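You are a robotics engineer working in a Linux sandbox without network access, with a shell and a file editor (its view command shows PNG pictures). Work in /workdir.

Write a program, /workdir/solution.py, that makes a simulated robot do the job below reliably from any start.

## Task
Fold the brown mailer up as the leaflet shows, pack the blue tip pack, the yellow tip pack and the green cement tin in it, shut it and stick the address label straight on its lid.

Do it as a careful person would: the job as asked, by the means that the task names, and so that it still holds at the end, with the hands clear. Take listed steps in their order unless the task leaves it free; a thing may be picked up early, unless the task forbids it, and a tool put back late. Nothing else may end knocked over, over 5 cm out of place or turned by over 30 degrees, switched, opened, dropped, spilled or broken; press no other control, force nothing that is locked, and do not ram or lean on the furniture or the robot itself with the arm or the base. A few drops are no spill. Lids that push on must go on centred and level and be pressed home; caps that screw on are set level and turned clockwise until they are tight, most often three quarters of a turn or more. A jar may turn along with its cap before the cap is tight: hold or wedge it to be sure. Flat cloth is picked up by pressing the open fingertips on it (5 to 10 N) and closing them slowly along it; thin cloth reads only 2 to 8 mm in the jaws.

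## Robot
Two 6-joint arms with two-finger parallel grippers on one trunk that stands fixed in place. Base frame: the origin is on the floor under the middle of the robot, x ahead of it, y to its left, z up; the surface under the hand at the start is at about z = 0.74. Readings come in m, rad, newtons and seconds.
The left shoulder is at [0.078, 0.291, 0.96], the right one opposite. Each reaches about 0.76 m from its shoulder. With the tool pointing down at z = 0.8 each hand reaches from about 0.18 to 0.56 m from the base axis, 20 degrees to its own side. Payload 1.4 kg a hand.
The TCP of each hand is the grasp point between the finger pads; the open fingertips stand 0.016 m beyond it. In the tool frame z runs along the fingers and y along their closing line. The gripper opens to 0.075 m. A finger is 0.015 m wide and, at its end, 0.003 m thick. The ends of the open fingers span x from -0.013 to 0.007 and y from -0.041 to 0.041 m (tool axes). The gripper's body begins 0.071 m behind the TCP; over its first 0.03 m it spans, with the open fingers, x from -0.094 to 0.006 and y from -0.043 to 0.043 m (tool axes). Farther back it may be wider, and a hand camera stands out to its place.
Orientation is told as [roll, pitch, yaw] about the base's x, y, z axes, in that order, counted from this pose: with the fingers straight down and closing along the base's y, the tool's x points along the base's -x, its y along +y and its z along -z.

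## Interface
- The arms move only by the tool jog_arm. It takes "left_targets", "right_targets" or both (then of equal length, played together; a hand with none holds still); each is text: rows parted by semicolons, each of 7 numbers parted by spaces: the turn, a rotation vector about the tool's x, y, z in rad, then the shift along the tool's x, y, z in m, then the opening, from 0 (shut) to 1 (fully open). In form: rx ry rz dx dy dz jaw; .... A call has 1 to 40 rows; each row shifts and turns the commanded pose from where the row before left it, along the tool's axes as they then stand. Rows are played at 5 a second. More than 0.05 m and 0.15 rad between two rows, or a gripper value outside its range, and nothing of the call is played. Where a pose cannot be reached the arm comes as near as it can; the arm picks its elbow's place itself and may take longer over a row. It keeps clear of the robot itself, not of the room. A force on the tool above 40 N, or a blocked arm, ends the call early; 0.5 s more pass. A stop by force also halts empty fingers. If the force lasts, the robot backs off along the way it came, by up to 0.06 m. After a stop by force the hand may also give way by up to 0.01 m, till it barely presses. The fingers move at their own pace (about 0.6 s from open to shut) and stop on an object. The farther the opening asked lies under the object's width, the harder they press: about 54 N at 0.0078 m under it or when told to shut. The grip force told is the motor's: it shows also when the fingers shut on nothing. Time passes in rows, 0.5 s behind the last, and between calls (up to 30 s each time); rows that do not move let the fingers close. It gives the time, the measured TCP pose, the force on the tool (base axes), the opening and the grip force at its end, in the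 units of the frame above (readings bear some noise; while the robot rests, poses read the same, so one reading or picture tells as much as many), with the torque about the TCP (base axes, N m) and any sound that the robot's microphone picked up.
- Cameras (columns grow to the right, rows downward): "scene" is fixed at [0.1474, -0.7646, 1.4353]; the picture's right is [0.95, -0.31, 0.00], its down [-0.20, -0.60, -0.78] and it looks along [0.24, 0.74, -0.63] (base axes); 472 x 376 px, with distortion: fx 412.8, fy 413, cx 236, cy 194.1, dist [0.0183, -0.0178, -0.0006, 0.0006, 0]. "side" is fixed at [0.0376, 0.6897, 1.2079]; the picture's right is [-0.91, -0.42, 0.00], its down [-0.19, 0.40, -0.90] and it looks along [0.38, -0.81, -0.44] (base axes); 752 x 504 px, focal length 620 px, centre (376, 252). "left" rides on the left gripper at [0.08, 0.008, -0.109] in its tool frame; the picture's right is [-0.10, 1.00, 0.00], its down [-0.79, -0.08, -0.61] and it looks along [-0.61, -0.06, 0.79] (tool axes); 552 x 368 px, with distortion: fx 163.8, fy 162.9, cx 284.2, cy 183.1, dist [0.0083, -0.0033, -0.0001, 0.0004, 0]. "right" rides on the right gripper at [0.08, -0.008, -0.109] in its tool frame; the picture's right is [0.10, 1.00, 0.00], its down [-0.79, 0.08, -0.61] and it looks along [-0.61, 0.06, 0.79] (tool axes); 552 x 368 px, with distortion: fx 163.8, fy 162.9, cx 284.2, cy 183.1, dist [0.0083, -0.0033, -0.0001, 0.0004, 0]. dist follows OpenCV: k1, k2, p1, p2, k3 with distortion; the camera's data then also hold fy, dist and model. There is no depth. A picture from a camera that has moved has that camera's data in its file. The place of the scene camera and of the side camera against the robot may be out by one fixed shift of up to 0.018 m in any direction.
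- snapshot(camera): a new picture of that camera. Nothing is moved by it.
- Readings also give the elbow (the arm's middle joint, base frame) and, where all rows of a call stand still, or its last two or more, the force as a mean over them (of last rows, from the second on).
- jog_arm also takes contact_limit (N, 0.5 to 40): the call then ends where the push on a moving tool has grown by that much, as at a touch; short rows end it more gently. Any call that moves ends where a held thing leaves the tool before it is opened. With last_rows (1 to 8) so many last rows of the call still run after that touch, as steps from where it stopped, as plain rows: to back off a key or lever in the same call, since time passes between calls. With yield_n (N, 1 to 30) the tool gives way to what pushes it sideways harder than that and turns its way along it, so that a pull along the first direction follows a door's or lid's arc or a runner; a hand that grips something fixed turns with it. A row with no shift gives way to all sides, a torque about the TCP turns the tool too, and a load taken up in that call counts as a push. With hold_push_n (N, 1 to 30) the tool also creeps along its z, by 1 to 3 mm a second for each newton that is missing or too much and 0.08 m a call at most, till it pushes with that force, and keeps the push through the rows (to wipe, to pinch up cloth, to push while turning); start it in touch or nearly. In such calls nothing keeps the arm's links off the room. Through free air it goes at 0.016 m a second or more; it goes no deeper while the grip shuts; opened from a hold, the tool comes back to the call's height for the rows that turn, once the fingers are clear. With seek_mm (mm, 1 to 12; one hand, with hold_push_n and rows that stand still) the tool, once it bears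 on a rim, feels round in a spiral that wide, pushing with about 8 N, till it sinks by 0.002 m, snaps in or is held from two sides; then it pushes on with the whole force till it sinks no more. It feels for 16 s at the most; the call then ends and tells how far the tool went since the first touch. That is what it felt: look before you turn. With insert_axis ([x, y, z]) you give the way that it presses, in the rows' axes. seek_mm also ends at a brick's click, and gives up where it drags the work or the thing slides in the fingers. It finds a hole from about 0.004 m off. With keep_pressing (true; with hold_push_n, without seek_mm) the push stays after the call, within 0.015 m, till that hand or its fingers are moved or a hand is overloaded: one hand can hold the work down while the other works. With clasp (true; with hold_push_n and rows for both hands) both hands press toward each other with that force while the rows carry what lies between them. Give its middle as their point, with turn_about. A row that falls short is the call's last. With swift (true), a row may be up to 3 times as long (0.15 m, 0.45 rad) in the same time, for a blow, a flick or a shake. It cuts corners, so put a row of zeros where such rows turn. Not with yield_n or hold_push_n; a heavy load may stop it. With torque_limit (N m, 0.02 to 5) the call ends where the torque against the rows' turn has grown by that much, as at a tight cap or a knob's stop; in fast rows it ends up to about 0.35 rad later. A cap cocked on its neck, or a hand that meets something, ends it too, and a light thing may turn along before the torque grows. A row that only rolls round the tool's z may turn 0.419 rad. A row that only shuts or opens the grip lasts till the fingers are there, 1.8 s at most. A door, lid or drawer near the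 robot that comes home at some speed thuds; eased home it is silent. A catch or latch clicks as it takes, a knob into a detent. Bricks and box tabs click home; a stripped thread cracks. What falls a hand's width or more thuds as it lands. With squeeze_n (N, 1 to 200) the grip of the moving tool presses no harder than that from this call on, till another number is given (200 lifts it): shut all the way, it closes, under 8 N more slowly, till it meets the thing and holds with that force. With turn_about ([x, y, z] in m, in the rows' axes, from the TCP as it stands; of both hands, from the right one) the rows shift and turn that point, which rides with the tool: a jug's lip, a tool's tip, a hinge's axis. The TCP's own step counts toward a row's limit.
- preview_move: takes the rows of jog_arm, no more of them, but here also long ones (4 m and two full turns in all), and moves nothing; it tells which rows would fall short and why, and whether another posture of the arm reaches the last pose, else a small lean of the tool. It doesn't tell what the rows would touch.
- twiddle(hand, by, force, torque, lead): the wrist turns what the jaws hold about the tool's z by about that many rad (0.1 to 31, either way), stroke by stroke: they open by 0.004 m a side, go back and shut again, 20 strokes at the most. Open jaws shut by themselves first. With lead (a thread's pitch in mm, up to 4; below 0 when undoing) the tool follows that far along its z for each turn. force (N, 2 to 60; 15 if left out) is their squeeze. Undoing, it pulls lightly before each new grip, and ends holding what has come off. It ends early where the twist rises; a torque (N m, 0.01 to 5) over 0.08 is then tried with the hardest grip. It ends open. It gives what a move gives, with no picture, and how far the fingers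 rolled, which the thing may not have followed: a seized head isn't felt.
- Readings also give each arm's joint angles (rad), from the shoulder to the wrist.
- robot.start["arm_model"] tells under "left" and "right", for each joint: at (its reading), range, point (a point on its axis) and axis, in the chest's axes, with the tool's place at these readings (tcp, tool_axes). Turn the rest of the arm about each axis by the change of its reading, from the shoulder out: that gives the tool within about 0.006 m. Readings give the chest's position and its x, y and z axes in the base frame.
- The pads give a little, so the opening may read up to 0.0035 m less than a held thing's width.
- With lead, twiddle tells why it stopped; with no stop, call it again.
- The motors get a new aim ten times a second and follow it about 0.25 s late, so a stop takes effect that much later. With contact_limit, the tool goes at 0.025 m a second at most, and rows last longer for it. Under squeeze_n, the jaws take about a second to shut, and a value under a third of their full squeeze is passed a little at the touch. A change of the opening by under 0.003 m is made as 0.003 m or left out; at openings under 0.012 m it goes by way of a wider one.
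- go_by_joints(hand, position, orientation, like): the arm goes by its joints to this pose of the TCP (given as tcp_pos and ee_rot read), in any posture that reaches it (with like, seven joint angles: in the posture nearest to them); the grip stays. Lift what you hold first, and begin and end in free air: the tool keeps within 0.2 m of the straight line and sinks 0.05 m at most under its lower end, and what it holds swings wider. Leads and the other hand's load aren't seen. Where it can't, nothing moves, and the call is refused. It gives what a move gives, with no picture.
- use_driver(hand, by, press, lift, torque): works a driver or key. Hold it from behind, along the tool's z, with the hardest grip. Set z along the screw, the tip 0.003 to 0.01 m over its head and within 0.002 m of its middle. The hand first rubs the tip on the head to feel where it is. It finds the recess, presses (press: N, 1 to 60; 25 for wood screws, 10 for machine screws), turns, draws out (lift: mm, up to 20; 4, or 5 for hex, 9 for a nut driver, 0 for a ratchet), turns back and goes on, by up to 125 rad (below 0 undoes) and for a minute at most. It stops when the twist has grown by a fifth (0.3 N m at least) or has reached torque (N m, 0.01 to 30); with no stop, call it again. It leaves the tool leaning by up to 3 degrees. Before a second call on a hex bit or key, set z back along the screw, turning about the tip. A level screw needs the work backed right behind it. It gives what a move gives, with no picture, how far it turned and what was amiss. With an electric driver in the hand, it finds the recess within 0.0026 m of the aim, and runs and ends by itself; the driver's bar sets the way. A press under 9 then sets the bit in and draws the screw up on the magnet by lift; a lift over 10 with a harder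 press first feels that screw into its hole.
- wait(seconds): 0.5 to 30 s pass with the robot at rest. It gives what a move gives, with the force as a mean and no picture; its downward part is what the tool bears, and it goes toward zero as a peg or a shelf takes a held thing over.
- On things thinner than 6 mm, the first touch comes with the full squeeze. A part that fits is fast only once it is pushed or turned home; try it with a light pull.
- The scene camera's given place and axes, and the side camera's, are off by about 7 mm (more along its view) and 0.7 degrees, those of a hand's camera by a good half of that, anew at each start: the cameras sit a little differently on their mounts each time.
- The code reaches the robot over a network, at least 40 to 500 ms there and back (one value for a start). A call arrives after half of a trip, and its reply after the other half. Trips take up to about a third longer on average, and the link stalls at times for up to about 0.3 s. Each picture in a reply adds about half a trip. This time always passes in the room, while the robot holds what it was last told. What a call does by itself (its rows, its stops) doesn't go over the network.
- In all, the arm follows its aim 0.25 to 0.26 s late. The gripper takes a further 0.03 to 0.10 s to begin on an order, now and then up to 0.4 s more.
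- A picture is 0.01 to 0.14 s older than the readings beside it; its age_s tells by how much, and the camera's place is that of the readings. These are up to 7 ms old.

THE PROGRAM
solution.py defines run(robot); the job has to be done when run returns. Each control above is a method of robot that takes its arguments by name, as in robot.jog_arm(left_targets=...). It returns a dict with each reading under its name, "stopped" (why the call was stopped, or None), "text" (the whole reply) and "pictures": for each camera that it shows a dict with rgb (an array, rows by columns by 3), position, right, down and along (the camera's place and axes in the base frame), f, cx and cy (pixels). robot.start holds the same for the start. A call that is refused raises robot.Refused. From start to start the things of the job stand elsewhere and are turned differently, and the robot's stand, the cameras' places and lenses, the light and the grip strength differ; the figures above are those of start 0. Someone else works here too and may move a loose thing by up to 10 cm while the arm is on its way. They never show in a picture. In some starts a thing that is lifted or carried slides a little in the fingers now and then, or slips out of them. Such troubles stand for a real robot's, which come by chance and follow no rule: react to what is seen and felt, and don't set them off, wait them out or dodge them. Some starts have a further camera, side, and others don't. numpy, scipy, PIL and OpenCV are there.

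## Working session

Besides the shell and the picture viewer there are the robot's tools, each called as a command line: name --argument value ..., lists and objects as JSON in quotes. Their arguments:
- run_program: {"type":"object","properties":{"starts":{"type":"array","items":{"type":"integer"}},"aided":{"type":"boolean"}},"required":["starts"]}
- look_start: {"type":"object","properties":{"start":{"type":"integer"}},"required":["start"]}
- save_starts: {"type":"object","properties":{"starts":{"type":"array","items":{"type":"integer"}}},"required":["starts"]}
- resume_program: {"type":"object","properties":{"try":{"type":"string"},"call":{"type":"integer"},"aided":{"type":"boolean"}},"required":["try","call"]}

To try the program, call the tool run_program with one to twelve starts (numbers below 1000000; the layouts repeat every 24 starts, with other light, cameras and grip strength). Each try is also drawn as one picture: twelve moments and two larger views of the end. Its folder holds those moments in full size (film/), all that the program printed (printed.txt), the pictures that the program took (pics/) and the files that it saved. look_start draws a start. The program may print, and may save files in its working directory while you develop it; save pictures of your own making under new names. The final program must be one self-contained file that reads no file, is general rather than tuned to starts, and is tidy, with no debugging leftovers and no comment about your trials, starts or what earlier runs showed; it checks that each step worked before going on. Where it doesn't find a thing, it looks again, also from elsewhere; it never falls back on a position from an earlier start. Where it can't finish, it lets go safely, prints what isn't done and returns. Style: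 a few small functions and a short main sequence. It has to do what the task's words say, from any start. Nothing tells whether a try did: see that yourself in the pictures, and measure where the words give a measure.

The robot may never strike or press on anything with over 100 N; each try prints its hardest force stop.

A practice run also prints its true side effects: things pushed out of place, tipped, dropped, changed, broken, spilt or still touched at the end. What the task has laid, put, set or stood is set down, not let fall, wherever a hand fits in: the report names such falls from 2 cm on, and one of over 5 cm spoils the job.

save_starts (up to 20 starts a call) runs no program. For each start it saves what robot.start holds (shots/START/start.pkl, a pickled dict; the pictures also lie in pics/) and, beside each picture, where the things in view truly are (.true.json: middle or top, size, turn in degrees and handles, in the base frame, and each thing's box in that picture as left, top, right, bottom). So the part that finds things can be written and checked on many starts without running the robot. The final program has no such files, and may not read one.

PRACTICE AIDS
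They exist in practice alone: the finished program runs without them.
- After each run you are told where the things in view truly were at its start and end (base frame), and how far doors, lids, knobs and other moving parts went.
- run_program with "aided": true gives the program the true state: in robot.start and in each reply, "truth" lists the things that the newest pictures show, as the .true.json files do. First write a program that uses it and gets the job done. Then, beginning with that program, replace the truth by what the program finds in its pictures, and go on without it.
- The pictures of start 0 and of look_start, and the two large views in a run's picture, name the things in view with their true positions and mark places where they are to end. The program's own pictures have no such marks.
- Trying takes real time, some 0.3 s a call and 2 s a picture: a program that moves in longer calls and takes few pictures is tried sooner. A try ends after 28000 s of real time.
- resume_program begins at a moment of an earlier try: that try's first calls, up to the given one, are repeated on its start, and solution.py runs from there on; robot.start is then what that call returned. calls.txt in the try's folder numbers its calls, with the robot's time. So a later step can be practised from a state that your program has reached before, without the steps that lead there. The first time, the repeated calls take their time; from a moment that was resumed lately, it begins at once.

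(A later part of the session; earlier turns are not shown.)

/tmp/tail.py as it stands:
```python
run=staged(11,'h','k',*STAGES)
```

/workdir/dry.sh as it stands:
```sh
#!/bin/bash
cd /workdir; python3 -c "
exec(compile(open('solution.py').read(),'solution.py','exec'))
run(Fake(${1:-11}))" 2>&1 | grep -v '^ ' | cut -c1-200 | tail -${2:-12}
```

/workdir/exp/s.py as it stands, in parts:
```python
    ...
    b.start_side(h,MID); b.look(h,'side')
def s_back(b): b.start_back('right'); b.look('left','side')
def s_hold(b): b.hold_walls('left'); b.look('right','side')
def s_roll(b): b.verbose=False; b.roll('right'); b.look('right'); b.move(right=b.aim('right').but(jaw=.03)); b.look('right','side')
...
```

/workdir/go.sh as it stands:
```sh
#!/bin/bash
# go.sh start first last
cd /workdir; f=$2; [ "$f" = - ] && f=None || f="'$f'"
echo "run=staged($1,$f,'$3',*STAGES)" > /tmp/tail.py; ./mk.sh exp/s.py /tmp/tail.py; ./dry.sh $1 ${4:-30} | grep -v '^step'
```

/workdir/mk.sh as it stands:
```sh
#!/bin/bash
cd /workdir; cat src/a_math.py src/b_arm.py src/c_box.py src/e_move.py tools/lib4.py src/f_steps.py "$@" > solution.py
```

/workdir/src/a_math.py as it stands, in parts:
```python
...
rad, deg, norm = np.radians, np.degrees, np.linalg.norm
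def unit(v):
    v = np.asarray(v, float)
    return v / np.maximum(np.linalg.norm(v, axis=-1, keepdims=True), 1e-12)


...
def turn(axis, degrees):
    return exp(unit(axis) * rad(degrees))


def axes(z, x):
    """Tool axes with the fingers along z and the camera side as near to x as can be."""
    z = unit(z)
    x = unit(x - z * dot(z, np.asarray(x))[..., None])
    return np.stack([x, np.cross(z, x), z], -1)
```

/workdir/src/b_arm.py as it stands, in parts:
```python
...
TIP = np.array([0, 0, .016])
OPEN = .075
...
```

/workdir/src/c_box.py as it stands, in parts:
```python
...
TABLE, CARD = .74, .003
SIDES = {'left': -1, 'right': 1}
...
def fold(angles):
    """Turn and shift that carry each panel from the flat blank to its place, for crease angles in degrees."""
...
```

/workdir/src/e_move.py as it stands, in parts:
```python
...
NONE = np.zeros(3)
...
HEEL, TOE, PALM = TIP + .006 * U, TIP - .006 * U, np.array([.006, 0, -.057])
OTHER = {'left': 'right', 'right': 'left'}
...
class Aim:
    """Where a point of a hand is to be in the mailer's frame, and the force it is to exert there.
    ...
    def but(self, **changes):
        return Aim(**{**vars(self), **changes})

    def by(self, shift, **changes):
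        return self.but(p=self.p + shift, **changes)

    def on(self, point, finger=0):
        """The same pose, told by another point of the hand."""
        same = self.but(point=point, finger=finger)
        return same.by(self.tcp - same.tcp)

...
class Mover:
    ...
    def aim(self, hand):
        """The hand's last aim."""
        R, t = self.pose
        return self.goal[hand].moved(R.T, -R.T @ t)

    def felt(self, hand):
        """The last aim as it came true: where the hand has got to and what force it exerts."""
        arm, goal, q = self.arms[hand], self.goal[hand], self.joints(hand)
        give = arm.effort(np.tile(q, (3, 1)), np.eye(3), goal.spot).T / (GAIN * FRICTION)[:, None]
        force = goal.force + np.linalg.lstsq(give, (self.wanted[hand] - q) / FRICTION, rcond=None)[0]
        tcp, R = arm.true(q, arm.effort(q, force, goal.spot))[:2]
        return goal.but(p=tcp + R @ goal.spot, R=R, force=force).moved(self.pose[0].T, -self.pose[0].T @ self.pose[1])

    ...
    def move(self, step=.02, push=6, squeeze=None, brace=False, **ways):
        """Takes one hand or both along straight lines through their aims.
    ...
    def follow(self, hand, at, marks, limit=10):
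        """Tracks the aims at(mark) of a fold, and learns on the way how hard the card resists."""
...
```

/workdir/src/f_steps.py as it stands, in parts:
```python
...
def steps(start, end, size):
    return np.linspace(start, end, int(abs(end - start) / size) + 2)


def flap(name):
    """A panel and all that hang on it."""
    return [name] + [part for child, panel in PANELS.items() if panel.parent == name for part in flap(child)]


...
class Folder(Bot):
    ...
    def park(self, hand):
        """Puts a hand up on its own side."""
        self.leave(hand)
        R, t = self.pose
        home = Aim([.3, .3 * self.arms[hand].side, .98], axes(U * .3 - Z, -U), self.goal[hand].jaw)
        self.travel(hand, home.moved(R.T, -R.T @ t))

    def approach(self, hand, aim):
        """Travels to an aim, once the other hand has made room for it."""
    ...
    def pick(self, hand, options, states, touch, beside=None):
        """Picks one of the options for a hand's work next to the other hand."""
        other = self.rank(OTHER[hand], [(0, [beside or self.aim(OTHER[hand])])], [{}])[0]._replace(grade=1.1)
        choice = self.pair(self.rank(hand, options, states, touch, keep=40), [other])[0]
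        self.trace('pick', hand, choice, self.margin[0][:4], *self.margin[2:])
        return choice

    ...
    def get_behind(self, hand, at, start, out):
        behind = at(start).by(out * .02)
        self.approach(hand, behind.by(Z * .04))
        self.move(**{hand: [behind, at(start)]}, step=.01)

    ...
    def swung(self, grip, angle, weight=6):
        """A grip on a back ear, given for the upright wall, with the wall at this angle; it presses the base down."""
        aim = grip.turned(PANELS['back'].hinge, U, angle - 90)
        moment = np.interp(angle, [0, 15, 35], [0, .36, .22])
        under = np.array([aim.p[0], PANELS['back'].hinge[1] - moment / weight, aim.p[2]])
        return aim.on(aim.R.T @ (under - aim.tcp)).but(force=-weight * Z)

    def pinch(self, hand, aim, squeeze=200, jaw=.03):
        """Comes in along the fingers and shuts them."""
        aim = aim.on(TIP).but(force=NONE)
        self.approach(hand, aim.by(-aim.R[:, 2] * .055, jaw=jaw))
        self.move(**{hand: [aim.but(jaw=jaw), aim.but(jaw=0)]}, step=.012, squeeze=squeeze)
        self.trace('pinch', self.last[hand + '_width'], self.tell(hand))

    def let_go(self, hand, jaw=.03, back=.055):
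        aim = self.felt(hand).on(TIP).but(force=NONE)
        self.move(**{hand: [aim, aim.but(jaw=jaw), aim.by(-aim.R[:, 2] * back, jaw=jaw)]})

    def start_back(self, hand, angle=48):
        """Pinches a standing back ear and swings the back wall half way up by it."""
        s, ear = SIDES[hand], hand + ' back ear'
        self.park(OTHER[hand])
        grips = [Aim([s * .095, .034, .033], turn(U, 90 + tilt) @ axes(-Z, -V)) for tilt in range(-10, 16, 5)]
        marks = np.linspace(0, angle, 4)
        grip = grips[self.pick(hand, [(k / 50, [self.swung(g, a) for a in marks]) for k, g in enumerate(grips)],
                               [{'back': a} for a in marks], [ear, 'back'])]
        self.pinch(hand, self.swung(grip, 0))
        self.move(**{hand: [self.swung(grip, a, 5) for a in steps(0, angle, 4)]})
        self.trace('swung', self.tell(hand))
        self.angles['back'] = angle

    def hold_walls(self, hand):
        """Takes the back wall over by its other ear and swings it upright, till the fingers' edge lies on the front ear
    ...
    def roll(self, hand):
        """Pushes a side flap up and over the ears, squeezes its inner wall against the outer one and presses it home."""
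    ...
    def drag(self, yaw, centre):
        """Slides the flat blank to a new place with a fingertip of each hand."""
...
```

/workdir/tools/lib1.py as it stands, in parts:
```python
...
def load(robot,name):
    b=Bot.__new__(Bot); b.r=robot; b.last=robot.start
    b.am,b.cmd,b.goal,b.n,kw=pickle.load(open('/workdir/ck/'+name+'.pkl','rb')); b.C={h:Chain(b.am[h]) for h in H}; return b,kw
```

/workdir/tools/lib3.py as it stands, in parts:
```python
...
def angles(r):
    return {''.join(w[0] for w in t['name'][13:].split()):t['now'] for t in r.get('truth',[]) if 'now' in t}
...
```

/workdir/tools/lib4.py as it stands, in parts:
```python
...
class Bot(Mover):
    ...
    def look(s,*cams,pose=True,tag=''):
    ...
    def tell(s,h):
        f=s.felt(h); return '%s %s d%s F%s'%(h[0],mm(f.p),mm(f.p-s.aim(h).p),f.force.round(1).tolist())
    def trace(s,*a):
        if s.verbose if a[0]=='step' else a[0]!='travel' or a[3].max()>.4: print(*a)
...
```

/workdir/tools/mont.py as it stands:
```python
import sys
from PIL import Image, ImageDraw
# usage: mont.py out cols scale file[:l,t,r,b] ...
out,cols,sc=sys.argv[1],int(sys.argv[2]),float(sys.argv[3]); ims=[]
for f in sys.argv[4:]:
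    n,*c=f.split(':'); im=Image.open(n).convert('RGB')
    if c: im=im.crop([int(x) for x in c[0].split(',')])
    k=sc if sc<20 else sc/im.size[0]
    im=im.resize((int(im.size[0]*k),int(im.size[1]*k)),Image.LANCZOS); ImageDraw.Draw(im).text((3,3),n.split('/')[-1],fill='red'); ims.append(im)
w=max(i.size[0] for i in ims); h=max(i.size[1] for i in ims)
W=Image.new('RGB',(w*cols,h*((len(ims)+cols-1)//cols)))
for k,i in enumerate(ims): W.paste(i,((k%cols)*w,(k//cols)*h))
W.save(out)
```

```bash
cd /workdir && for r in 068 069 070; do echo == $r; cut -c1-170 runs/${r}_start11/printed.txt | tail -22; done; python3 - <<'E'
import pickle,glob
for r in ('069','070'):
  for f in sorted(glob.glob(f'/workdir/runs/{r}_start11/views/*.pkl')):
    d=pickle.load(open(f,'rb')); print(r,f[-7:-4],d['cam'],{''.join(w[0] for w in t['name'].split()[2:]):t['now'] for t in d['truth'] if 'now' in t})
E
```

```text
== 068
landed l [-100, 36, 55] d[3, 2, -2] F[-1.1, -2.7, -6.6]
 lo=36.3 ([0.423, 0.0, 0.742], -90.0, 0)
landed l [-100, 36, 55] d[4, 2, 0] F[-1.1, -2.1, -6.6]
 lo=31.6 ([0.424, 0.0, 0.743], -89.0, 1)
landed l [-100, 39, 57] d[4, 4, 4] F[-1.0, -2.3, -7.1]
  ([0.425, 0.001, 0.744], -89.0, 2)
landed l [-99, 38, 57] d[5, 4, 6] F[-0.6, -0.3, -8.3]
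  ([0.425, 0.001, 0.745], -88.0, 3)
 b=86.9 
CK l 272
pick right 7 [0.864 0.05  0.1   0.01 ] 0.09 0.074
 follow 120 r [74, -4, 131] d[1, 1, -2] F[-0.2, -0.3, 0.0]
 ri=33.8 rt=11.7 ([0.425, 0.001, 0.744], -88.0, 3)
 follow 180 r [47, -4, 83] d[1, 1, 0] F[0.1, -0.2, -2.0]
 rfe=89.5 ri=73.4 ro=89.4 rt=21.3 
 follow 225 r [60, -5, 42] d[3, 0, -2] F[1.2, -0.2, -1.6]
 ri=121.4 ro=87.6 rt=18.5 
 follow 250 r [76, -2, 35] d[3, 3, 5] F[-0.3, 0.8, -2.7]
 ri=131.3 ro=90.1 rt=27.6 
squeezed 0.0084 r [95, -3, 35] d[8, 2, 4] F[-0.9, 0.7, -2.6]
 lfe=80.4 ri=122.6 rt=56.9 
CK k 295
== 069
open 0.0163 0.5 r [95, -2, 34] d[0, 1, -1] F[0.4, -0.3, 0.9]  rt=50.3 ([0.425, 0.001, 0.744], -88.0, 3)
tilt 0.016 0.9 r [94, 7, 28] d[1, -5, -2] F[0.0, 1.2, -0.5]  ri=124.3 rt=47.7 ([0.425, 0.001, 0.744], -88.0, 2)
down 0.016 1.4 r [94, 9, 20] d[1, -3, 0] F[-0.1, 1.2, -3.4]  rt=49.6 
down 0.0158 1.1 r [93, 9, 21] d[0, -3, 7] F[-0.7, 4.0, -11.6]  ri=122.1 
down 0.0158 1.0 r [92, 9, 20] d[-1, -3, 10] F[-1.0, 5.7, -20.1]  ri=116.1 rt=57.6 ([0.425, 0.001, 0.744], -87.0, 2)
down 0.0158 0.4 r [92, 10, 18] d[-1, -2, 10] F[-1.4, 5.9, -26.5]  lo=29.2 ri=103.1 rt=71.6 ([0.425, 0.001, 0.743], -87.0, 2)
squeeze 0.0146 9.4 r [93, 10, 18] d[0, -2, 10] F[-1.4, 5.8, -26.4]   
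squeeze 0.0086 55.0 r [93, 10, 19] d[0, -2, 11] F[-1.4, 6.1, -26.7]  ri=108.6 
  
open 0.0251 0.2 r [86, 13, 19] d[-7, 1, 11] F[-0.5, 4.8, -25.1]  lfe=75.4 lo=24.3 rt=69.7 ([0.424, 0.001, 0.741], -87.0, 0)
== 070
 lfe=75.4 lo=24.3 rt=69.7 ([0.424, 0.001, 0.741], -87.0, 0)
['stopped', 'text', 't', 'left_tcp_pos', 'left_ee_rot', 'left_wrist_force', 'left_ft_torque', 'left_width', 'left_finger_force', 'left_joint angles', 'left_elbow', 'right
taken
off 0.0253 r [91, 11, 35] d[-2, -1, -3] F[0.9, -1.5, 2.3]  rt=55.9 
up 0.0251 r [94, 11, 96] d[1, -1, -2] F[0.4, -0.6, 1.2]  lo=26.3 rfe=83.8 ri=73.1 ro=51.4 rt=39.6 ([0.424, 0.001, 0.742], -87.0, 0)
on 0.0 r [94, -1, 81] d[1, -1, -1] F[-0.0, -0.3, 0.5]   ([0.424, 0.001, 0.741], -87.0, 0)
press 0.0 r [96, -3, 75] d[3, -3, -4] F[0.0, -0.0, -6.8]  ri=77.7 
press 0.0 r [95, -2, 76] d[2, -2, -3] F[0.2, -0.2, -14.7]   
press 0.0 r [94, -6, 73] d[1, -6, -6] F[0.3, -0.1, -23.1]  rfe=86.2 
off 0.0 r [94, 0, 111] d[1, 0, -1] F[-0.1, -0.1, 0.3]  rfe=83.8 ri=73.1 
  
free 0.0 r [94, 0, 111] d[1, 0, -1] F[-0.1, -0.1, 0.3]  f=72.3 lo=30.1 ([0.422, 0.0, 0.751], -87.0, 9)
  
CK k2 336
069 297 right {'riw': 122.2, 'row': 90.2, 'lbe': 80.8, 'rfe': 89.8, 'rwt': 50.3, 'low': 31.5, 'rbe': 89.8, 'lfe': 80.4, 'lwt': 3.4, 'liw': 19.4}
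069 299 right {'riw': 124.3, 'row': 90.3, 'lbe': 80.8, 'rfe': 90.0, 'rbe': 90.0, 'rwt': 47.7, 'low': 31.1, 'lfe': 80.3, 'lwt': 3.4, 'liw': 19.4}
069 301 right {'row': 90.3, 'riw': 123.4, 'lbe': 80.7, 'rfe': 90.0, 'rbe': 90.0, 'low': 30.9, 'rwt': 49.6, 'lfe': 80.2, 'lwt': 3.4, 'liw': 19.4}
069 303 right {'row': 90.3, 'riw': 122.1, 'lbe': 80.7, 'rfe': 89.9, 'rbe': 89.9, 'low': 30.8, 'rwt': 51.1, 'lfe': 80.2, 'lwt': 3.4, 'liw': 19.4}
069 305 right {'row': 90.0, 'riw': 116.1, 'lbe': 80.6, 'rfe': 89.6, 'rbe': 89.6, 'low': 30.1, 'rwt': 57.6, 'lfe': 80.1, 'lwt': 3.4, 'liw': 19.4}
069 307 right {'row': 89.6, 'riw': 103.1, 'lbe': 80.5, 'rfe': 89.5, 'rbe': 89.5, 'low': 29.2, 'rwt': 71.6, 'lfe': 79.9, 'lwt': 3.4, 'liw': 19.4}
069 309 right {'row': 89.8, 'riw': 103.9, 'lbe': 80.5, 'rfe': 89.5, 'rbe': 89.5, 'low': 29.0, 'rwt': 70.8, 'lfe': 79.9, 'lwt': 3.4, 'liw': 19.4}
069 312 right {'row': 90.3, 'riw': 108.6, 'lbe': 80.5, 'rfe': 89.9, 'rbe': 89.9, 'low': 29.0, 'rwt': 71.6, 'lfe': 79.8, 'lwt': 3.4, 'liw': 19.4}
069 313 side {'row': 90.3, 'riw': 108.6, 'lbe': 80.5, 'rfe': 89.9, 'rbe': 89.9, 'low': 29.0, 'rwt': 71.6, 'lfe': 79.8, 'liw': 19.4, 'llw': 0.0}
069 315 right {'riw': 109.0, 'row': 89.9, 'lbe': 80.4, 'rbe': 89.5, 'rfe': 89.5, 'rwt': 69.7, 'low': 24.3, 'lfe': 75.4, 'llw': 0.0, 'liw': 19.4}
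070 316 right {'row': 89.9, 'lbe': 80.4, 'rbe': 89.5, 'rfe': 89.5, 'rwt': 69.7, 'low': 24.3, 'lfe': 75.4, 'lwt': 3.4, 'llw': 0.0, 'liw': 19.4, 'bw': 87.8}
070 318 side {'row': 89.0, 'lbe': 80.4, 'rwt': 55.9, 'rfe': 89.4, 'low': 24.7, 'lfe': 75.4, 'lwt': 3.4, 'llw': 0.0, 'liw': 19.4, 'rlw': 0.0, 'fw': 86.5}
070 320 side {'lbe': 80.9, 'riw': 73.1, 'low': 26.3, 'lfe': 75.9, 'rlw': 0.0, 'rwt': 39.6, 'lwt': 3.4, 'rbe': 89.2, 'rfe': 83.8, 'row': 51.4, 'llw': 0.0}
070 322 side {'lbe': 80.9, 'riw': 73.4, 'low': 26.3, 'lfe': 75.9, 'rwt': 39.6, 'rfe': 83.7, 'lwt': 3.4, 'rbe': 89.2, 'rlw': 0.0, 'row': 51.4, 'llw': 0.0}
070 324 side {'lbe': 80.8, 'riw': 77.7, 'low': 26.3, 'lfe': 75.9, 'rwt': 40.5, 'rfe': 83.9, 'rbe': 89.2, 'row': 50.7, 'lwt': 3.4, 'rlw': 0.0, 'llw': 0.0}
070 326 side {'lbe': 80.8, 'riw': 77.8, 'low': 26.2, 'lfe': 75.9, 'rwt': 40.5, 'rfe': 84.5, 'rbe': 89.2, 'row': 50.8, 'lwt': 3.4, 'rlw': 0.0, 'llw': 0.0}
070 328 side {'lbe': 80.8, 'riw': 77.9, 'low': 26.0, 'lfe': 75.8, 'rwt': 40.5, 'rfe': 86.2, 'rbe': 89.2, 'row': 51.3, 'lwt': 3.4, 'rlw': 0.0, 'llw': 0.0}
070 330 side {'lbe': 80.8, 'low': 25.9, 'lfe': 75.8, 'riw': 73.1, 'rlw': 0.0, 'lwt': 3.4, 'rwt': 39.7, 'rfe': 83.8, 'llw': 0.0, 'rbe': 89.2, 'liw': 19.4}
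070 331 right {'lbe': 80.8, 'low': 25.9, 'lfe': 75.8, 'riw': 73.1, 'rlw': 0.0, 'lwt': 3.4, 'rwt': 39.7, 'rfe': 83.8, 'llw': 0.0, 'rbe': 89.2}
070 332 scene {'lbe': 80.8, 'low': 25.9, 'lfe': 75.8, 'riw': 73.1, 'rlw': 0.0, 'lwt': 3.4, 'rwt': 39.7, 'rfe': 83.8, 'llw': 0.0, 'rbe': 89.2}
070 334 side {'lfe': 76.1, 'riw': 72.9, 'low': 30.1, 'lwt': 3.4, 'rwt': 39.5, 'rfe': 82.6, 'liw': 19.4, 'row': 51.1, 'lbe': 82.1, 'fw': 72.3}
070 335 left {'lfe': 76.1, 'riw': 72.9, 'low': 30.1, 'lwt': 3.4, 'rwt': 39.5, 'rfe': 82.6, 'liw': 19.4, 'row': 51.1, 'lbe': 82.1, 'fw': 72.3}
070 336 scene {'lfe': 76.1, 'riw': 72.9, 'low': 30.1, 'lwt': 3.4, 'rwt': 39.5, 'rfe': 82.6, 'liw': 19.4, 'row': 51.1, 'lbe': 82.1, 'fw': 72.3}
```

```bash
cd /workdir && sed -n '/    def roll/,/    def drag/p' runs/068_start11/solution.py; sed -n '/^NEAR/,$p' runs/069_start11/solution.py | tail -30
```

```text
    def roll(self, hand):
        """Pushes a side flap up and over the ears, then squeezes its inner wall against the outer one."""
        s, parts = SIDES[hand], flap(hand + ' outer')
        bent = self.angles[parts[1]] + self.angles[parts[2]]

        def state(a):
            outer = min(a - bent, 90)
            top = np.interp(a - outer, [0, 90, 180], [0, 25, 90])
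            return dict(zip(parts, (outer, top, a - outer - top)))

        def at(v, tilt, a):
            R, t = fold(state(a))[parts[2]]
            point = R @ [s * np.interp(a, [120, 165], [.235, .227]), v, -np.interp(a, [150, 200], [.003, 0])] + t
            lean = np.interp(a, [60, 110, 190, 245], [35, 25, 20, 0])
            hand_axes = turn(s * V, lean) @ turn(U, tilt) @ axes(-Z, -V)
            jaw = np.interp(a, [120, 150], [0, 1]) * (np.interp(a, [170, 195, 260], [.12, .104, .1]) - s * point[0]) / np.cos(rad(lean))
            return Aim(point, hand_axes, np.clip(jaw, 0, OPEN), finger=-s * np.sign(hand_axes[0, 1]))
        start = self.angles[parts[0]] + bent
        marks, ways = np.linspace(start, 265, 8), list(product((-.015, -.005, .005, .015), range(20, 46, 5)))
        options = [(abs(v) * 3, [at(v, tilt, a) for a in marks]) for v, tilt in ways]
        at = partial(at, *ways[self.pick(hand, options, [state(a) for a in marks], parts + [hand + ' front ear', hand + ' back ear'])])
        self.get_behind(hand, at, start, s * U)
        for first, last in (start, 120), (120, 180), (180, 225), (225, 250):
            self.follow(hand, at, steps(first, last, 16), 20); self.look(hand, pose=False)
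        self.move(**{hand: self.aim(hand).on(TIP).but(jaw=0)}, squeeze=200)
        self.trace('squeezed', self.last[hand + '_width'], self.tell(hand))
        self.angles.update(state(270))

    def drag(self, yaw, centre):
```

```bash
cd /workdir && python3 - <<'E'
import re
s=open('src/f_steps.py').read()
a=s.index('    def roll(self'); b=s.index('    def drag(self')
new='''    def roll(self, hand):
        """Pushes a side flap up and over the ears, squeezes its inner wall against the outer one and presses it home."""
        s, parts = SIDES[hand], flap(hand + ' outer')
        bent = self.angles[parts[1]] + self.angles[parts[2]]

        def state(a):
            outer = min(a - bent, 90)
            top = np.interp(a - outer, [0, 90, 180], [0, 25, 70])
            return dict(zip(parts, (outer, top, a - outer - top)))

        def at(v, tilt, a):
            R, t = fold(state(a))[parts[2]]
            point = R @ [s * np.interp(a, [120, 165], [.235, .227]), v, -np.interp(a, [150, 200], [.003, 0])] + t
            lean = np.interp(a, [60, 110, 190, 245], [35, 25, 20, 0])
            hand_axes = turn(s * V, lean) @ turn(U, tilt) @ axes(-Z, -V)
            jaw = np.interp(a, [120, 150], [0, 1]) * (np.interp(a, [170, 195, 260], [.12, .104, .1]) - s * point[0]) / np.cos(rad(lean))
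            return Aim(point, hand_axes, np.clip(jaw, 0, OPEN), finger=-s * np.sign(hand_axes[0, 1]))
        start = self.angles[parts[0]] + bent
        marks, ways = np.linspace(start, 265, 8), list(product((-.005, .005, .015), range(25, 41, 5)))
        options = [(abs(v - .015) * 3, [at(v, tilt, a) for a in marks]) for v, tilt in ways]
        at = partial(at, *ways[self.pick(hand, options, [state(a) for a in marks], parts + [hand + ' front ear', hand + ' back ear'])])
        self.get_behind(hand, at, start, s * U)
        for first, last in (start, 120), (120, 180), (180, 250):
            self.follow(hand, at, steps(first, last, 17), 20); self.look(hand, pose=False)
        self.move(**{hand: self.aim(hand).on(TIP).but(jaw=0, force=NONE)}, squeeze=200)
        self.trace('squeezed', self.last[hand + '_width'], self.tell(hand)); self.look(hand, pose=False)
        grip = at(270).on(PALM)
        home = grip.but(p=[self.felt(hand).p[0], -.02, .076], jaw=.014, force=NONE)
        self.move(**{hand: [self.aim(hand).but(jaw=.014), home.by(Z * .012)]}, step=.008)
        self.move(**{hand: home.by(Z * .003)}, step=.003)
        for push in 15, 25, 30, 34, 38:
            self.move(**{hand: home.but(force=-push * Z)}, push=4)
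            self.trace('press', self.last[hand + '_width'], self.tell(hand), self.last[hand + '_wrist_force']); self.look(hand, pose=False)
        self.move(**{hand: home.by(Z * .01)})
        self.angles.update(state(270))

'''
open('src/f_steps.py','w').write(s[:a]+new+s[b:])
s=open('exp/s.py').read()
s=s.replace("def s_hold(b): b.hold_walls('left'); b.look('right','side')","def s_hold(b): b.hold_walls('left'); b.look('right','side','scene')")
open('exp/s.py','w').write(s)
E
cp ck/l.pkl ck/l_071.pkl; ./go.sh 11 l k 8; python3 -c "
import pickle; print(pickle.load(open('/workdir/ck/l.pkl','rb'))[-1])"
```

```text
pick right 1 [0.728 0.051 0.09  0.012] 0.07 0.072
squeezed 0.075 r [87, -5, 32] d[0, 0, 0] F[0.0, 0.0, 0.0]
press 0.075 r [87, -20, 76] d[0, 0, 0] F[0.0, 0.0, -15.0] [-0.2, -0.1, 0.6]
press 0.075 r [87, -20, 76] d[0, 0, 0] F[0.0, 0.0, -25.0] [-0.2, -0.1, 0.6]
press 0.075 r [87, -20, 76] d[0, 0, 0] F[0.0, 0.0, -30.0] [-0.2, -0.1, 0.6]
press 0.075 r [87, -20, 76] d[0, 0, 0] F[0.0, 0.0, -34.0] [-0.2, -0.1, 0.6]
press 0.075 r [87, -20, 76] d[0, 0, 0] F[0.0, 0.0, -38.0] [-0.2, -0.1, 0.6]
CK k 286
{'right front ear': 82.5, 'right outer': 38.0, 'right top': 5.5, 'right inner': 18.7, 'front': 73.7, 'right back ear': 90.7, 'back': 90.1, 'left front ear': 82.0, 'right wing': 0.0, 'left outer': 32.1, 'left top': 3.4, 'left inner': 19.4, 'left back ear': 84.6, 'left wing': 0.0, 'lid': 0.1}
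```

```bash
cd /workdir && python3 - <<'E'
import pickle,glob
for r,ns in (('071',(251,260,261,268)),('068',(262,264,266,268,270,271,272))):
  for f in sorted(glob.glob(f'/workdir/runs/{r}_start11/views/*.pkl')):
    if int(f[-7:-4]) not in ns: continue
    d=pickle.load(open(f,'rb')); print(r,f[-7:-4],d['cam'],{''.join(w[0] for w in t['name'].split()[2:]):t['now'] for t in d['truth'] if 'now' in t})
E
ls runs/068_start11/pics | grep png | tr '\n' ' '; python3 tools/mont.py v/m.png 2 640 runs/071_start11/pics/314_right.png:120,40,480,280 runs/071_start11/pics/315_side.png
```

```text
071 251 right {'lbe': 86.3, 'low': 40.3, 'rbe': 90.7, 'rfe': 82.5, 'row': 38.2, 'lwt': 3.4, 'rwt': 5.5, 'lfe': 81.9, 'riw': 18.7, 'liw': 19.4}
071 260 right {'lbe': 84.6, 'low': 32.1, 'lfe': 82.0, 'lwt': 3.4, 'rfe': 82.5, 'liw': 19.4, 'llw': 0.0, 'bw': 90.1, 'fw': 73.7, 'row': 38.0}
071 261 side {'lbe': 84.6, 'low': 32.1, 'lfe': 82.0, 'lwt': 3.4, 'rfe': 82.5, 'liw': 19.4, 'llw': 0.0, 'bw': 90.1, 'fw': 73.7, 'row': 38.0}
071 268 right {'lbe': 86.9, 'low': 32.1, 'lfe': 82.6, 'rlw': 0.0, 'lwt': 3.4, 'rfe': 82.5, 'rbe': 90.7, 'liw': 19.4, 'llw': 0.0, 'riw': 21.3}
068 262 right {'lbe': 81.9, 'low': 36.3, 'rfe': 82.5, 'lfe': 82.0, 'lwt': 3.4, 'fw': 86.5, 'liw': 19.4, 'row': 38.2, 'llw': 0.0, 'rbe': 90.6}
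068 264 right {'lbe': 81.6, 'low': 31.6, 'rfe': 82.5, 'lfe': 81.7, 'lwt': 3.4, 'fw': 86.5, 'liw': 19.4, 'row': 38.2, 'rbe': 90.6, 'llw': 0.0}
068 266 right {'lbe': 81.5, 'low': 31.6, 'lfe': 81.6, 'rfe': 82.5, 'lwt': 3.4, 'fw': 87.0, 'liw': 19.4, 'row': 38.2, 'rbe': 90.6, 'llw': 0.0}
068 268 right {'lbe': 81.3, 'low': 31.6, 'rfe': 82.5, 'lfe': 81.3, 'lwt': 3.4, 'fw': 87.3, 'liw': 19.4, 'row': 38.2, 'rbe': 90.6, 'llw': 0.0}
068 270 right {'lbe': 81.2, 'low': 31.6, 'lfe': 81.2, 'lwt': 3.4, 'rfe': 82.5, 'liw': 19.4, 'llw': 0.0, 'fw': 87.3, 'bw': 86.9, 'row': 38.2}
068 271 side {'lbe': 81.2, 'low': 31.6, 'lfe': 81.2, 'lwt': 3.4, 'rfe': 82.5, 'liw': 19.4, 'llw': 0.0, 'fw': 87.3, 'bw': 86.9, 'row': 38.2}
068 272 scene {'lbe': 81.2, 'low': 31.6, 'lfe': 81.2, 'lwt': 3.4, 'rfe': 82.5, 'liw': 19.4, 'llw': 0.0, 'fw': 87.3, 'bw': 86.9, 'row': 38.2}
299_side.png 305_right.png 306_side.png 312_side.png 313_right.png 316_right.png 318_right.png 320_right.png 322_right.png 324_right.png 325_side.png 326_scene.png 333_right.png 338_right.png 342_right.png 345_right.png 347_right.png 348_side.png 349_scene.png 
```

View /workdir/v/m.png

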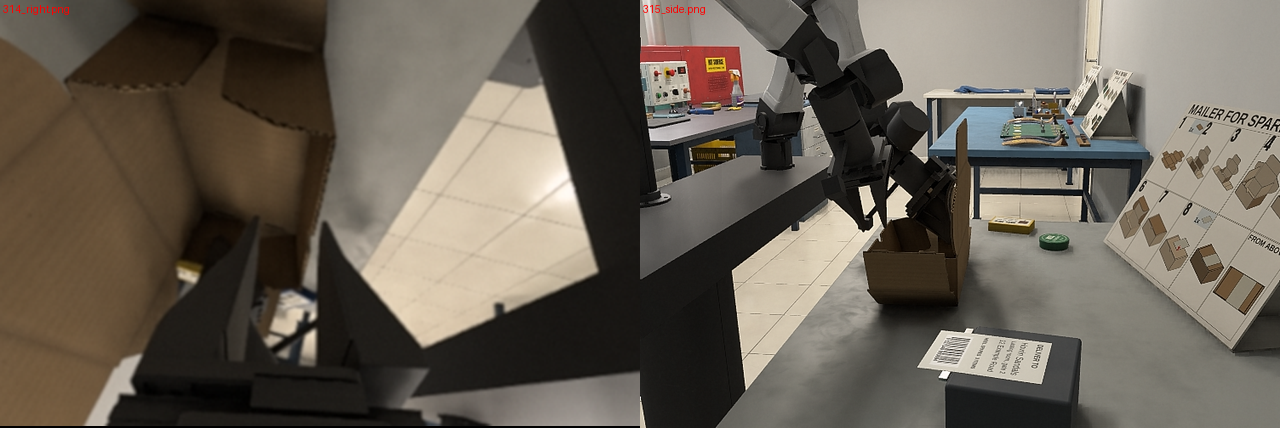

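```bash
cd /workdir
python3 - <<'E'
s=open('src/f_steps.py').read()
a=s.index('    def start_back(self'); b=s.index('    def roll(self')
new='''    def raise_back(self, hand, angle):
        """Pinches a standing back ear, takes the back wall over from the other hand and swings it up to an angle."""
        s, ear, start = SIDES[hand], hand + ' back ear', self.angles['back']
        grips = [Aim([s * .095, .034, .036], turn(U, 90 - start + tilt) @ axes(-Z, -V)) for tilt in range(-15, 16, 5)]
        marks = np.linspace(start, angle, 4)
        grip = grips[self.pick(hand, [(k / 50, [self.swung(g, a) for a in marks]) for k, g in enumerate(grips)],
                               [{'back': a} for a in marks], [ear, 'back'])]
        self.pinch(hand, self.swung(grip, start))
        if start > 30:
            self.let_go(OTHER[hand])
        self.move(**{hand: [self.swung(grip, a) for a in steps(start, angle, 4)]})
        self.trace('swung', self.tell(hand))
        self.angles['back'] = angle

    def hold_walls(self, hand):
        """Draws the front wall upright with one fingertip on its ear, and sets the other tip on the back ear."""
        s, start = SIDES[hand], self.angles['front']

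        def edge(wall, point, angle):
            R, t = fold({**self.angles, wall: angle})[f'{hand} {wall} ear']
            return R @ [*point, CARD / 2] + t
        front = partial(edge, 'front', (s * .139, -.1168))
        span = edge('back', (s * .122, .1256), 88) - front(88)

        def at(flip, lean, a, share=0., weight=4):
            y = flip * unit(span)
            x = turn(span, s * lean) @ unit(np.cross(y, -Z))
            return Aim(front(a) + share * span, np.c_[x, y, np.cross(x, y)], norm(span) - CARD, -weight * Z,
                       TIP + V * flip * norm(span) * (share - .5))
        ways = list(product((1, -1), (0, 6, 12)))
        options = [(lean / 100 + (flip == s) / 20, [at(flip, lean, a) for a in (start, 88)]) for flip, lean in ways]
        at = partial(at, *ways[self.pick(hand, options, [{}, {'front': 88}], ['front', hand + ' front ear', hand + ' back ear'])])
        self.trace('hold', at.args)
        self.approach(hand, at(start).by(Z * .04))
        self.move(**{hand: [at(start).by(Z * h, force=NONE) for h in (.008, .004, .001)] + [at(start)]}, push=2)
        self.trace('on', self.tell(hand)); self.look(hand, pose=False)
        self.move(**{hand: [at(a).but(force=V * .7 - 4 * Z) for a in steps(start, 88, 3)] + [at(88, .75, 12)]}, push=3)
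        self.trace('both', self.tell(hand)); self.look(hand, 'side', pose=False)
        self.let_go(OTHER[hand])
        self.trace('alone', self.tell(hand))
        self.angles.update(back=88, front=88)

'''
open('src/f_steps.py','w').write(s[:a]+new+s[b:])
s=open('exp/s.py').read()
s=s.replace("def s_back(b): b.start_back('right'); b.look('left','side')","def s_back(b): b.park('right'); b.raise_back('left',48); b.look('right'); b.raise_back('right',88); b.look('left','side')")
open('exp/s.py','w').write(s)
E
./go.sh 11 j l 14
```

```text
pick left 4 [0.465 0.033 0.138 0.   ] 0.313 0.303
pinch 0.075 l [-95, 90, 24] d[0, -1, 0] F[0.0, 0.0, 0.0]
swung l [-95, 20, 42] d[0, 0, 0] F[0.0, 0.0, -6.0]
pick right 5 [0.711 0.036 0.108 0.006] 0.06 0.068
pinch 0.075 r [95, 63, 42] d[0, 0, 0] F[0.0, 0.0, 0.0]
swung r [95, 20, 37] d[0, 0, 0] F[0.0, 0.0, -6.0]
CK h 248
pick left 0 [0.893 0.089 0.166 0.005] 0.026 0.038
hold (1, 0)
on l [-101, -33, 72] d[0, 0, 0] F[0.0, 0.0, -4.0]
both l [-96, 20, 70] d[0, 0, 0] F[0.0, 0.0, -12.0]
alone l [-96, 20, 70] d[0, 0, 0] F[0.0, 0.0, -12.0]
CK l 252
```

```bash
cd /workdir && ./go.sh 11 j k 1
```

```text
CK k 277
```

resume_program --try "runs/063_start11" --call 239 --aided true

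```text
start 11: the program ran to its end; ended at 530 s after 59 calls; force stops 0; side effects: parcel left front ear is still touched; parcel left back ear is still touched; parcel right inner is still touched; picture: runs/072_start11/film.png
truly, at the start (base frame, m): brown mailer middle [0.421, -0.001, 0.741], turned -98.0 degrees; blue tip pack middle [0.369, 0.274, 0.749], turned -116.0 degrees; brown mailer inside top [0.425, -0.001, 0.743], turned -98.0 degrees; yellow tip pack middle [0.551, 0.285, 0.749], turned 166.0 degrees; green cement tin middle [0.632, 0.184, 0.748], turned 66.0 degrees; address label middle [0.54, -0.367, 0.815], turned -99.0 degrees; brown mailer right front ear middle [0.313, -0.107, 0.741], turned to -0.0 degrees (shut 90.0, open 0.0); brown mailer right outer wall middle [0.402, -0.135, 0.741], turned to -0.0 degrees (shut 90.0, open 0.0); brown mailer right wall top middle [0.396, -0.174, 0.741], turned to 0.0 degrees (shut 90.0, open 0.0); brown mailer right inner wall middle [0.391, -0.213, 0.741], turned to 0.0 degrees (shut 90.0, open 0.0); brown mailer front wall middle [0.329, 0.012, 0.741], turned to -0.0 degrees (shut 90.0, open 0.0); brown mailer right back ear middle [0.495, -0.133, 0.741], turned to 0.0 degrees (shut 90.0, open 0.0); brown mailer back wall middle [0.513, -0.014, 0.741], turned to -0.0 degrees (shut 90.0, open 0.0); brown mailer left front ear middle [0.347, 0.131, 0.741], turned to -0.0 degrees (shut 90.0, open 0.0); brown mailer right lid wing middle [0.587, -0.139, 0.741], turned to 0.0 degrees (shut 90.0, open 0.0); brown mailer left outer wall middle [0.439, 0.133, 0.741], turned to -0.0 degrees (shut 90.0, open 0.0)
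truly, at the end (base frame, m): brown mailer middle [0.425, 0.001, 0.743], turned -85.0 degrees; blue tip pack middle [0.362, 0.277, 0.749], turned -122.0 degrees; brown mailer inside top [0.429, 0.001, 0.744], turned -85.0 degrees; yellow tip pack middle [0.551, 0.285, 0.749], turned 166.0 degrees; green cement tin middle [0.632, 0.184, 0.748], turned 66.0 degrees; address label middle [0.54, -0.367, 0.815], turned -99.0 degrees; brown mailer right outer wall middle [0.433, -0.097, 0.781], turned to 89.4 degrees (shut 90.0, open 0.0); brown mailer right inner wall middle [0.432, -0.083, 0.786], turned to 109.8 degrees (shut 90.0, open 0.0); brown mailer right front ear middle [0.402, -0.096, 0.779], turned to 89.5 degrees (shut 90.0, open 0.0); brown mailer right back ear middle [0.465, -0.091, 0.78], turned to 89.7 degrees (shut 90.0, open 0.0); brown mailer right wall top middle [0.433, -0.094, 0.819], turned to 55.8 degrees (shut 90.0, open 0.0); brown mailer left back ear middle [0.448, 0.097, 0.777], turned to 94.1 degrees (shut 90.0, open 0.0); brown mailer left front ear middle [0.384, 0.095, 0.777], turned to 84.2 degrees (shut 90.0, open 0.0); brown mailer left outer wall middle [0.413, 0.129, 0.761], turned to 33.4 degrees (shut 90.0, open 0.0); brown mailer left lid wing middle [0.474, 0.121, 0.869], turned to 0.0 degrees (shut 90.0, open 0.0); brown mailer left wall top middle [0.41, 0.163, 0.783], turned to 3.4 degrees (shut 90.0, open 0.0)
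truly, parts that move: brown mailer right front ear turns from 90 (shut) to 0 (open) degrees: -0 at the start, -0 to 90.1 on the way, 89.5 at the end; brown mailer right outer wall turns from 90 (shut) to 0 (open) degrees: -0 at the start, -0 to 90.5 on the way, 89.4 at the end; brown mailer right wall top turns from 90 (shut) to 0 (open) degrees: 0 at the start, 0 to 69.8 on the way, 55.8 at the end; brown mailer right inner wall turns from 90 (shut) to 0 (open) degrees: 0 at the start, 0 to 135.4 on the way, 109.8 at the end; brown mailer front wall turns from 90 (shut) to 0 (open) degrees: -0 at the start, -0 to 72.1 on the way, 66.4 at the end; brown mailer right back ear turns from 90 (shut) to 0 (open) degrees: 0 at the start, 0 to 91.5 on the way, 89.7 at the end; brown mailer back wall turns from 90 (shut) to 0 (open) degrees: -0 at the start, -0 to 88.3 on the way, 88.3 at the end; brown mailer left front ear turns from 90 (shut) to 0 (open) degrees: -0 at the start, -0 to 85.2 on the way, 84.2 at the end
pick left 4 [0.465 0.033 0.138 0.   ] 0.313 0.303
pinch 0.0021 l [-93, 89, 22] d[2, -2, -2] F[-0.1, 0.3, 0.2]
swung l [-92, 12, 40] d[3, -7, -2] F[-0.4, 2.8, -7.1]
 b=46.6 f=66.4 lbe=89 ([0.415, 0.0, 0.741], -90.0, 0)
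pick right 4 [0.574 0.046 0.104 0.007] 0.062 0.07
pinch 0.0021 r [97, 64, 42] d[2, 0, 0] F[0.1, -0.1, 0.0]
swung r [96, 19, 36] d[1, 0, 0] F[0.4, -0.3, -4.9]
 rbe=89.3 
CK h 251
pick left 0 [0.897 0.089 0.153 0.005] 0.017 0.029
hold (1, 0)
on l [-99, -38, 75] d[3, 2, 1] F[-0.2, -0.2, -4.4]
  
both l [-91, 24, 71] d[5, 4, 1] F[-0.2, -0.3, -12.9]
 lfe=85.2 rfe=84.6 ro=36.2 
alone l [-91, 24, 70] d[5, 4, 1] F[-0.2, -0.2, -12.9]
  
CK l 261
pick right 7 [0.508 0.048 0.079 0.007] 0.026 0.027
 follow 120 r [74, 6, 132] d[2, 1, -1] F[-0.0, -0.5, 0.0]
 ri=34 rt=11.8 ([0.415, 0.0, 0.742], -90.0, 0)
 follow 180 r [49, 3, 79] d[3, -2, -5] F[0.1, 0.0, -2.1]
 rfe=89.5 ri=78.4 ro=89.5 rt=20.9 ([0.415, 0.0, 0.741], -90.0, 0)
 follow 250 r [76, 7, 35] d[2, 2, 3] F[1.3, 0.4, -1.3]
 lo=39.1 ri=135.3 rt=22.9 
squeezed 0.0087 r [95, 7, 35] d[7, 2, 3] F[-0.9, 0.3, -0.7]
 ri=125.4 rt=53.5 ([0.415, 0.0, 0.742], -90.0, 0)
press 0.0122 r [95, -25, 74] d[0, -5, -2] F[0.4, 1.3, -15.2] [-0.3, 1.0, 14.8]
 lbe=93.2 lo=34.2 ri=118.7 rt=58.8 ([0.424, 0.001, 0.741], -85.0, 0)
press 0.0148 r [94, -27, 71] d[-1, -7, -5] F[0.3, 1.6, -24.6] [-0.7, 1.3, 22.9]
 ri=108.8 rt=69.7 
press 0.015 r [94, -26, 72] d[-1, -6, -4] F[0.3, 1.6, -29.9] [0.1, 2.6, 23.9]
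  
press 0.015 r [94, -26, 73] d[-1, -6, -3] F[0.3, 1.6, -34.2] [-0.3, 2.0, 24.2]
  
press 0.015 r [93, -25, 74] d[-1, -5, -2] F[0.2, 1.6, -38.4] [-0.4, 2.5, 23.8]
  
 ri=115.9 rt=61.8 ([0.425, 0.001, 0.744], -85.0, 2)
 ri=109.8 rt=55.8 ([0.425, 0.001, 0.743], -85.0, 1)
CK k 298
```

```bash
cd /workdir
ls runs/072_start11/pics | grep png | tr '\n' ' '; python3 - <<'E'
import pickle,glob
for f in sorted(glob.glob('/workdir/runs/072_start11/views/*.pkl')):
    d=pickle.load(open(f,'rb')); print(f[-7:-4],d['cam'],{''.join(w[0] for w in t['name'].split()[2:]):t['now'] for t in d['truth'] if 'now' in t and ('wall' in t['name'][-4:] and len(t['name'].split())==4 or 'right' in t['name'] and 'wall' in t['name'])})
E
```

```text
291_side.png 297_right.png 303_left.png 304_side.png 307_left.png 309_left.png 310_side.png 312_right.png 313_side.png 314_scene.png 321_right.png 326_right.png 332_right.png 334_right.png 339_right.png 341_right.png 343_right.png 345_right.png 347_right.png 349_right.png 351_right.png 352_side.png 245 right {'bw': 46.6, 'fw': 66.4}
250 left {'row': 37.3, 'rwt': 5.5}
251 side {'row': 37.3, 'rwt': 5.5}
254 left {'row': 37.3, 'rwt': 5.5}
256 left {'row': 36.2, 'rwt': 5.5}
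257 side {'row': 36.2, 'rwt': 5.5}
259 right {'row': 36.2, 'rwt': 5.5}
260 side {'row': 36.2, 'rwt': 5.5}
261 scene {'row': 36.2, 'rwt': 5.5}
268 right {'riw': 34.0, 'rwt': 11.8}
273 right {'rwt': 20.9, 'riw': 78.4, 'row': 89.5}
279 right {'riw': 135.3, 'row': 90.4, 'rwt': 22.9}
281 right {'riw': 125.4, 'row': 90.5, 'rwt': 53.5}
285 right {'row': 90.3, 'riw': 118.7, 'rwt': 58.8}
287 right {'row': 89.8, 'riw': 108.8, 'rwt': 69.7}
289 right {'row': 89.8, 'riw': 108.7, 'rwt': 69.7}
291 right {'row': 89.8, 'riw': 108.7, 'rwt': 69.8}
293 right {'row': 89.8, 'riw': 108.6, 'rwt': 69.8}
295 right {'row': 90.1, 'riw': 115.9, 'rwt': 61.8}
297 right {'row': 89.4, 'riw': 109.8, 'rwt': 55.8}
298 side {'row': 89.4, 'riw': 109.8, 'rwt': 55.8}
```

```bash
cd /workdir && python3 tools/mont.py v/m.png 2 640 runs/072_start11/pics/313_side.png:200,80,560,400 runs/072_start11/pics/312_right.png:100,20,500,300 runs/072_start11/pics/345_right.png:100,60,500,340 runs/072_start11/pics/352_side.png:200,80,560,400
```

```text
(no output)
```

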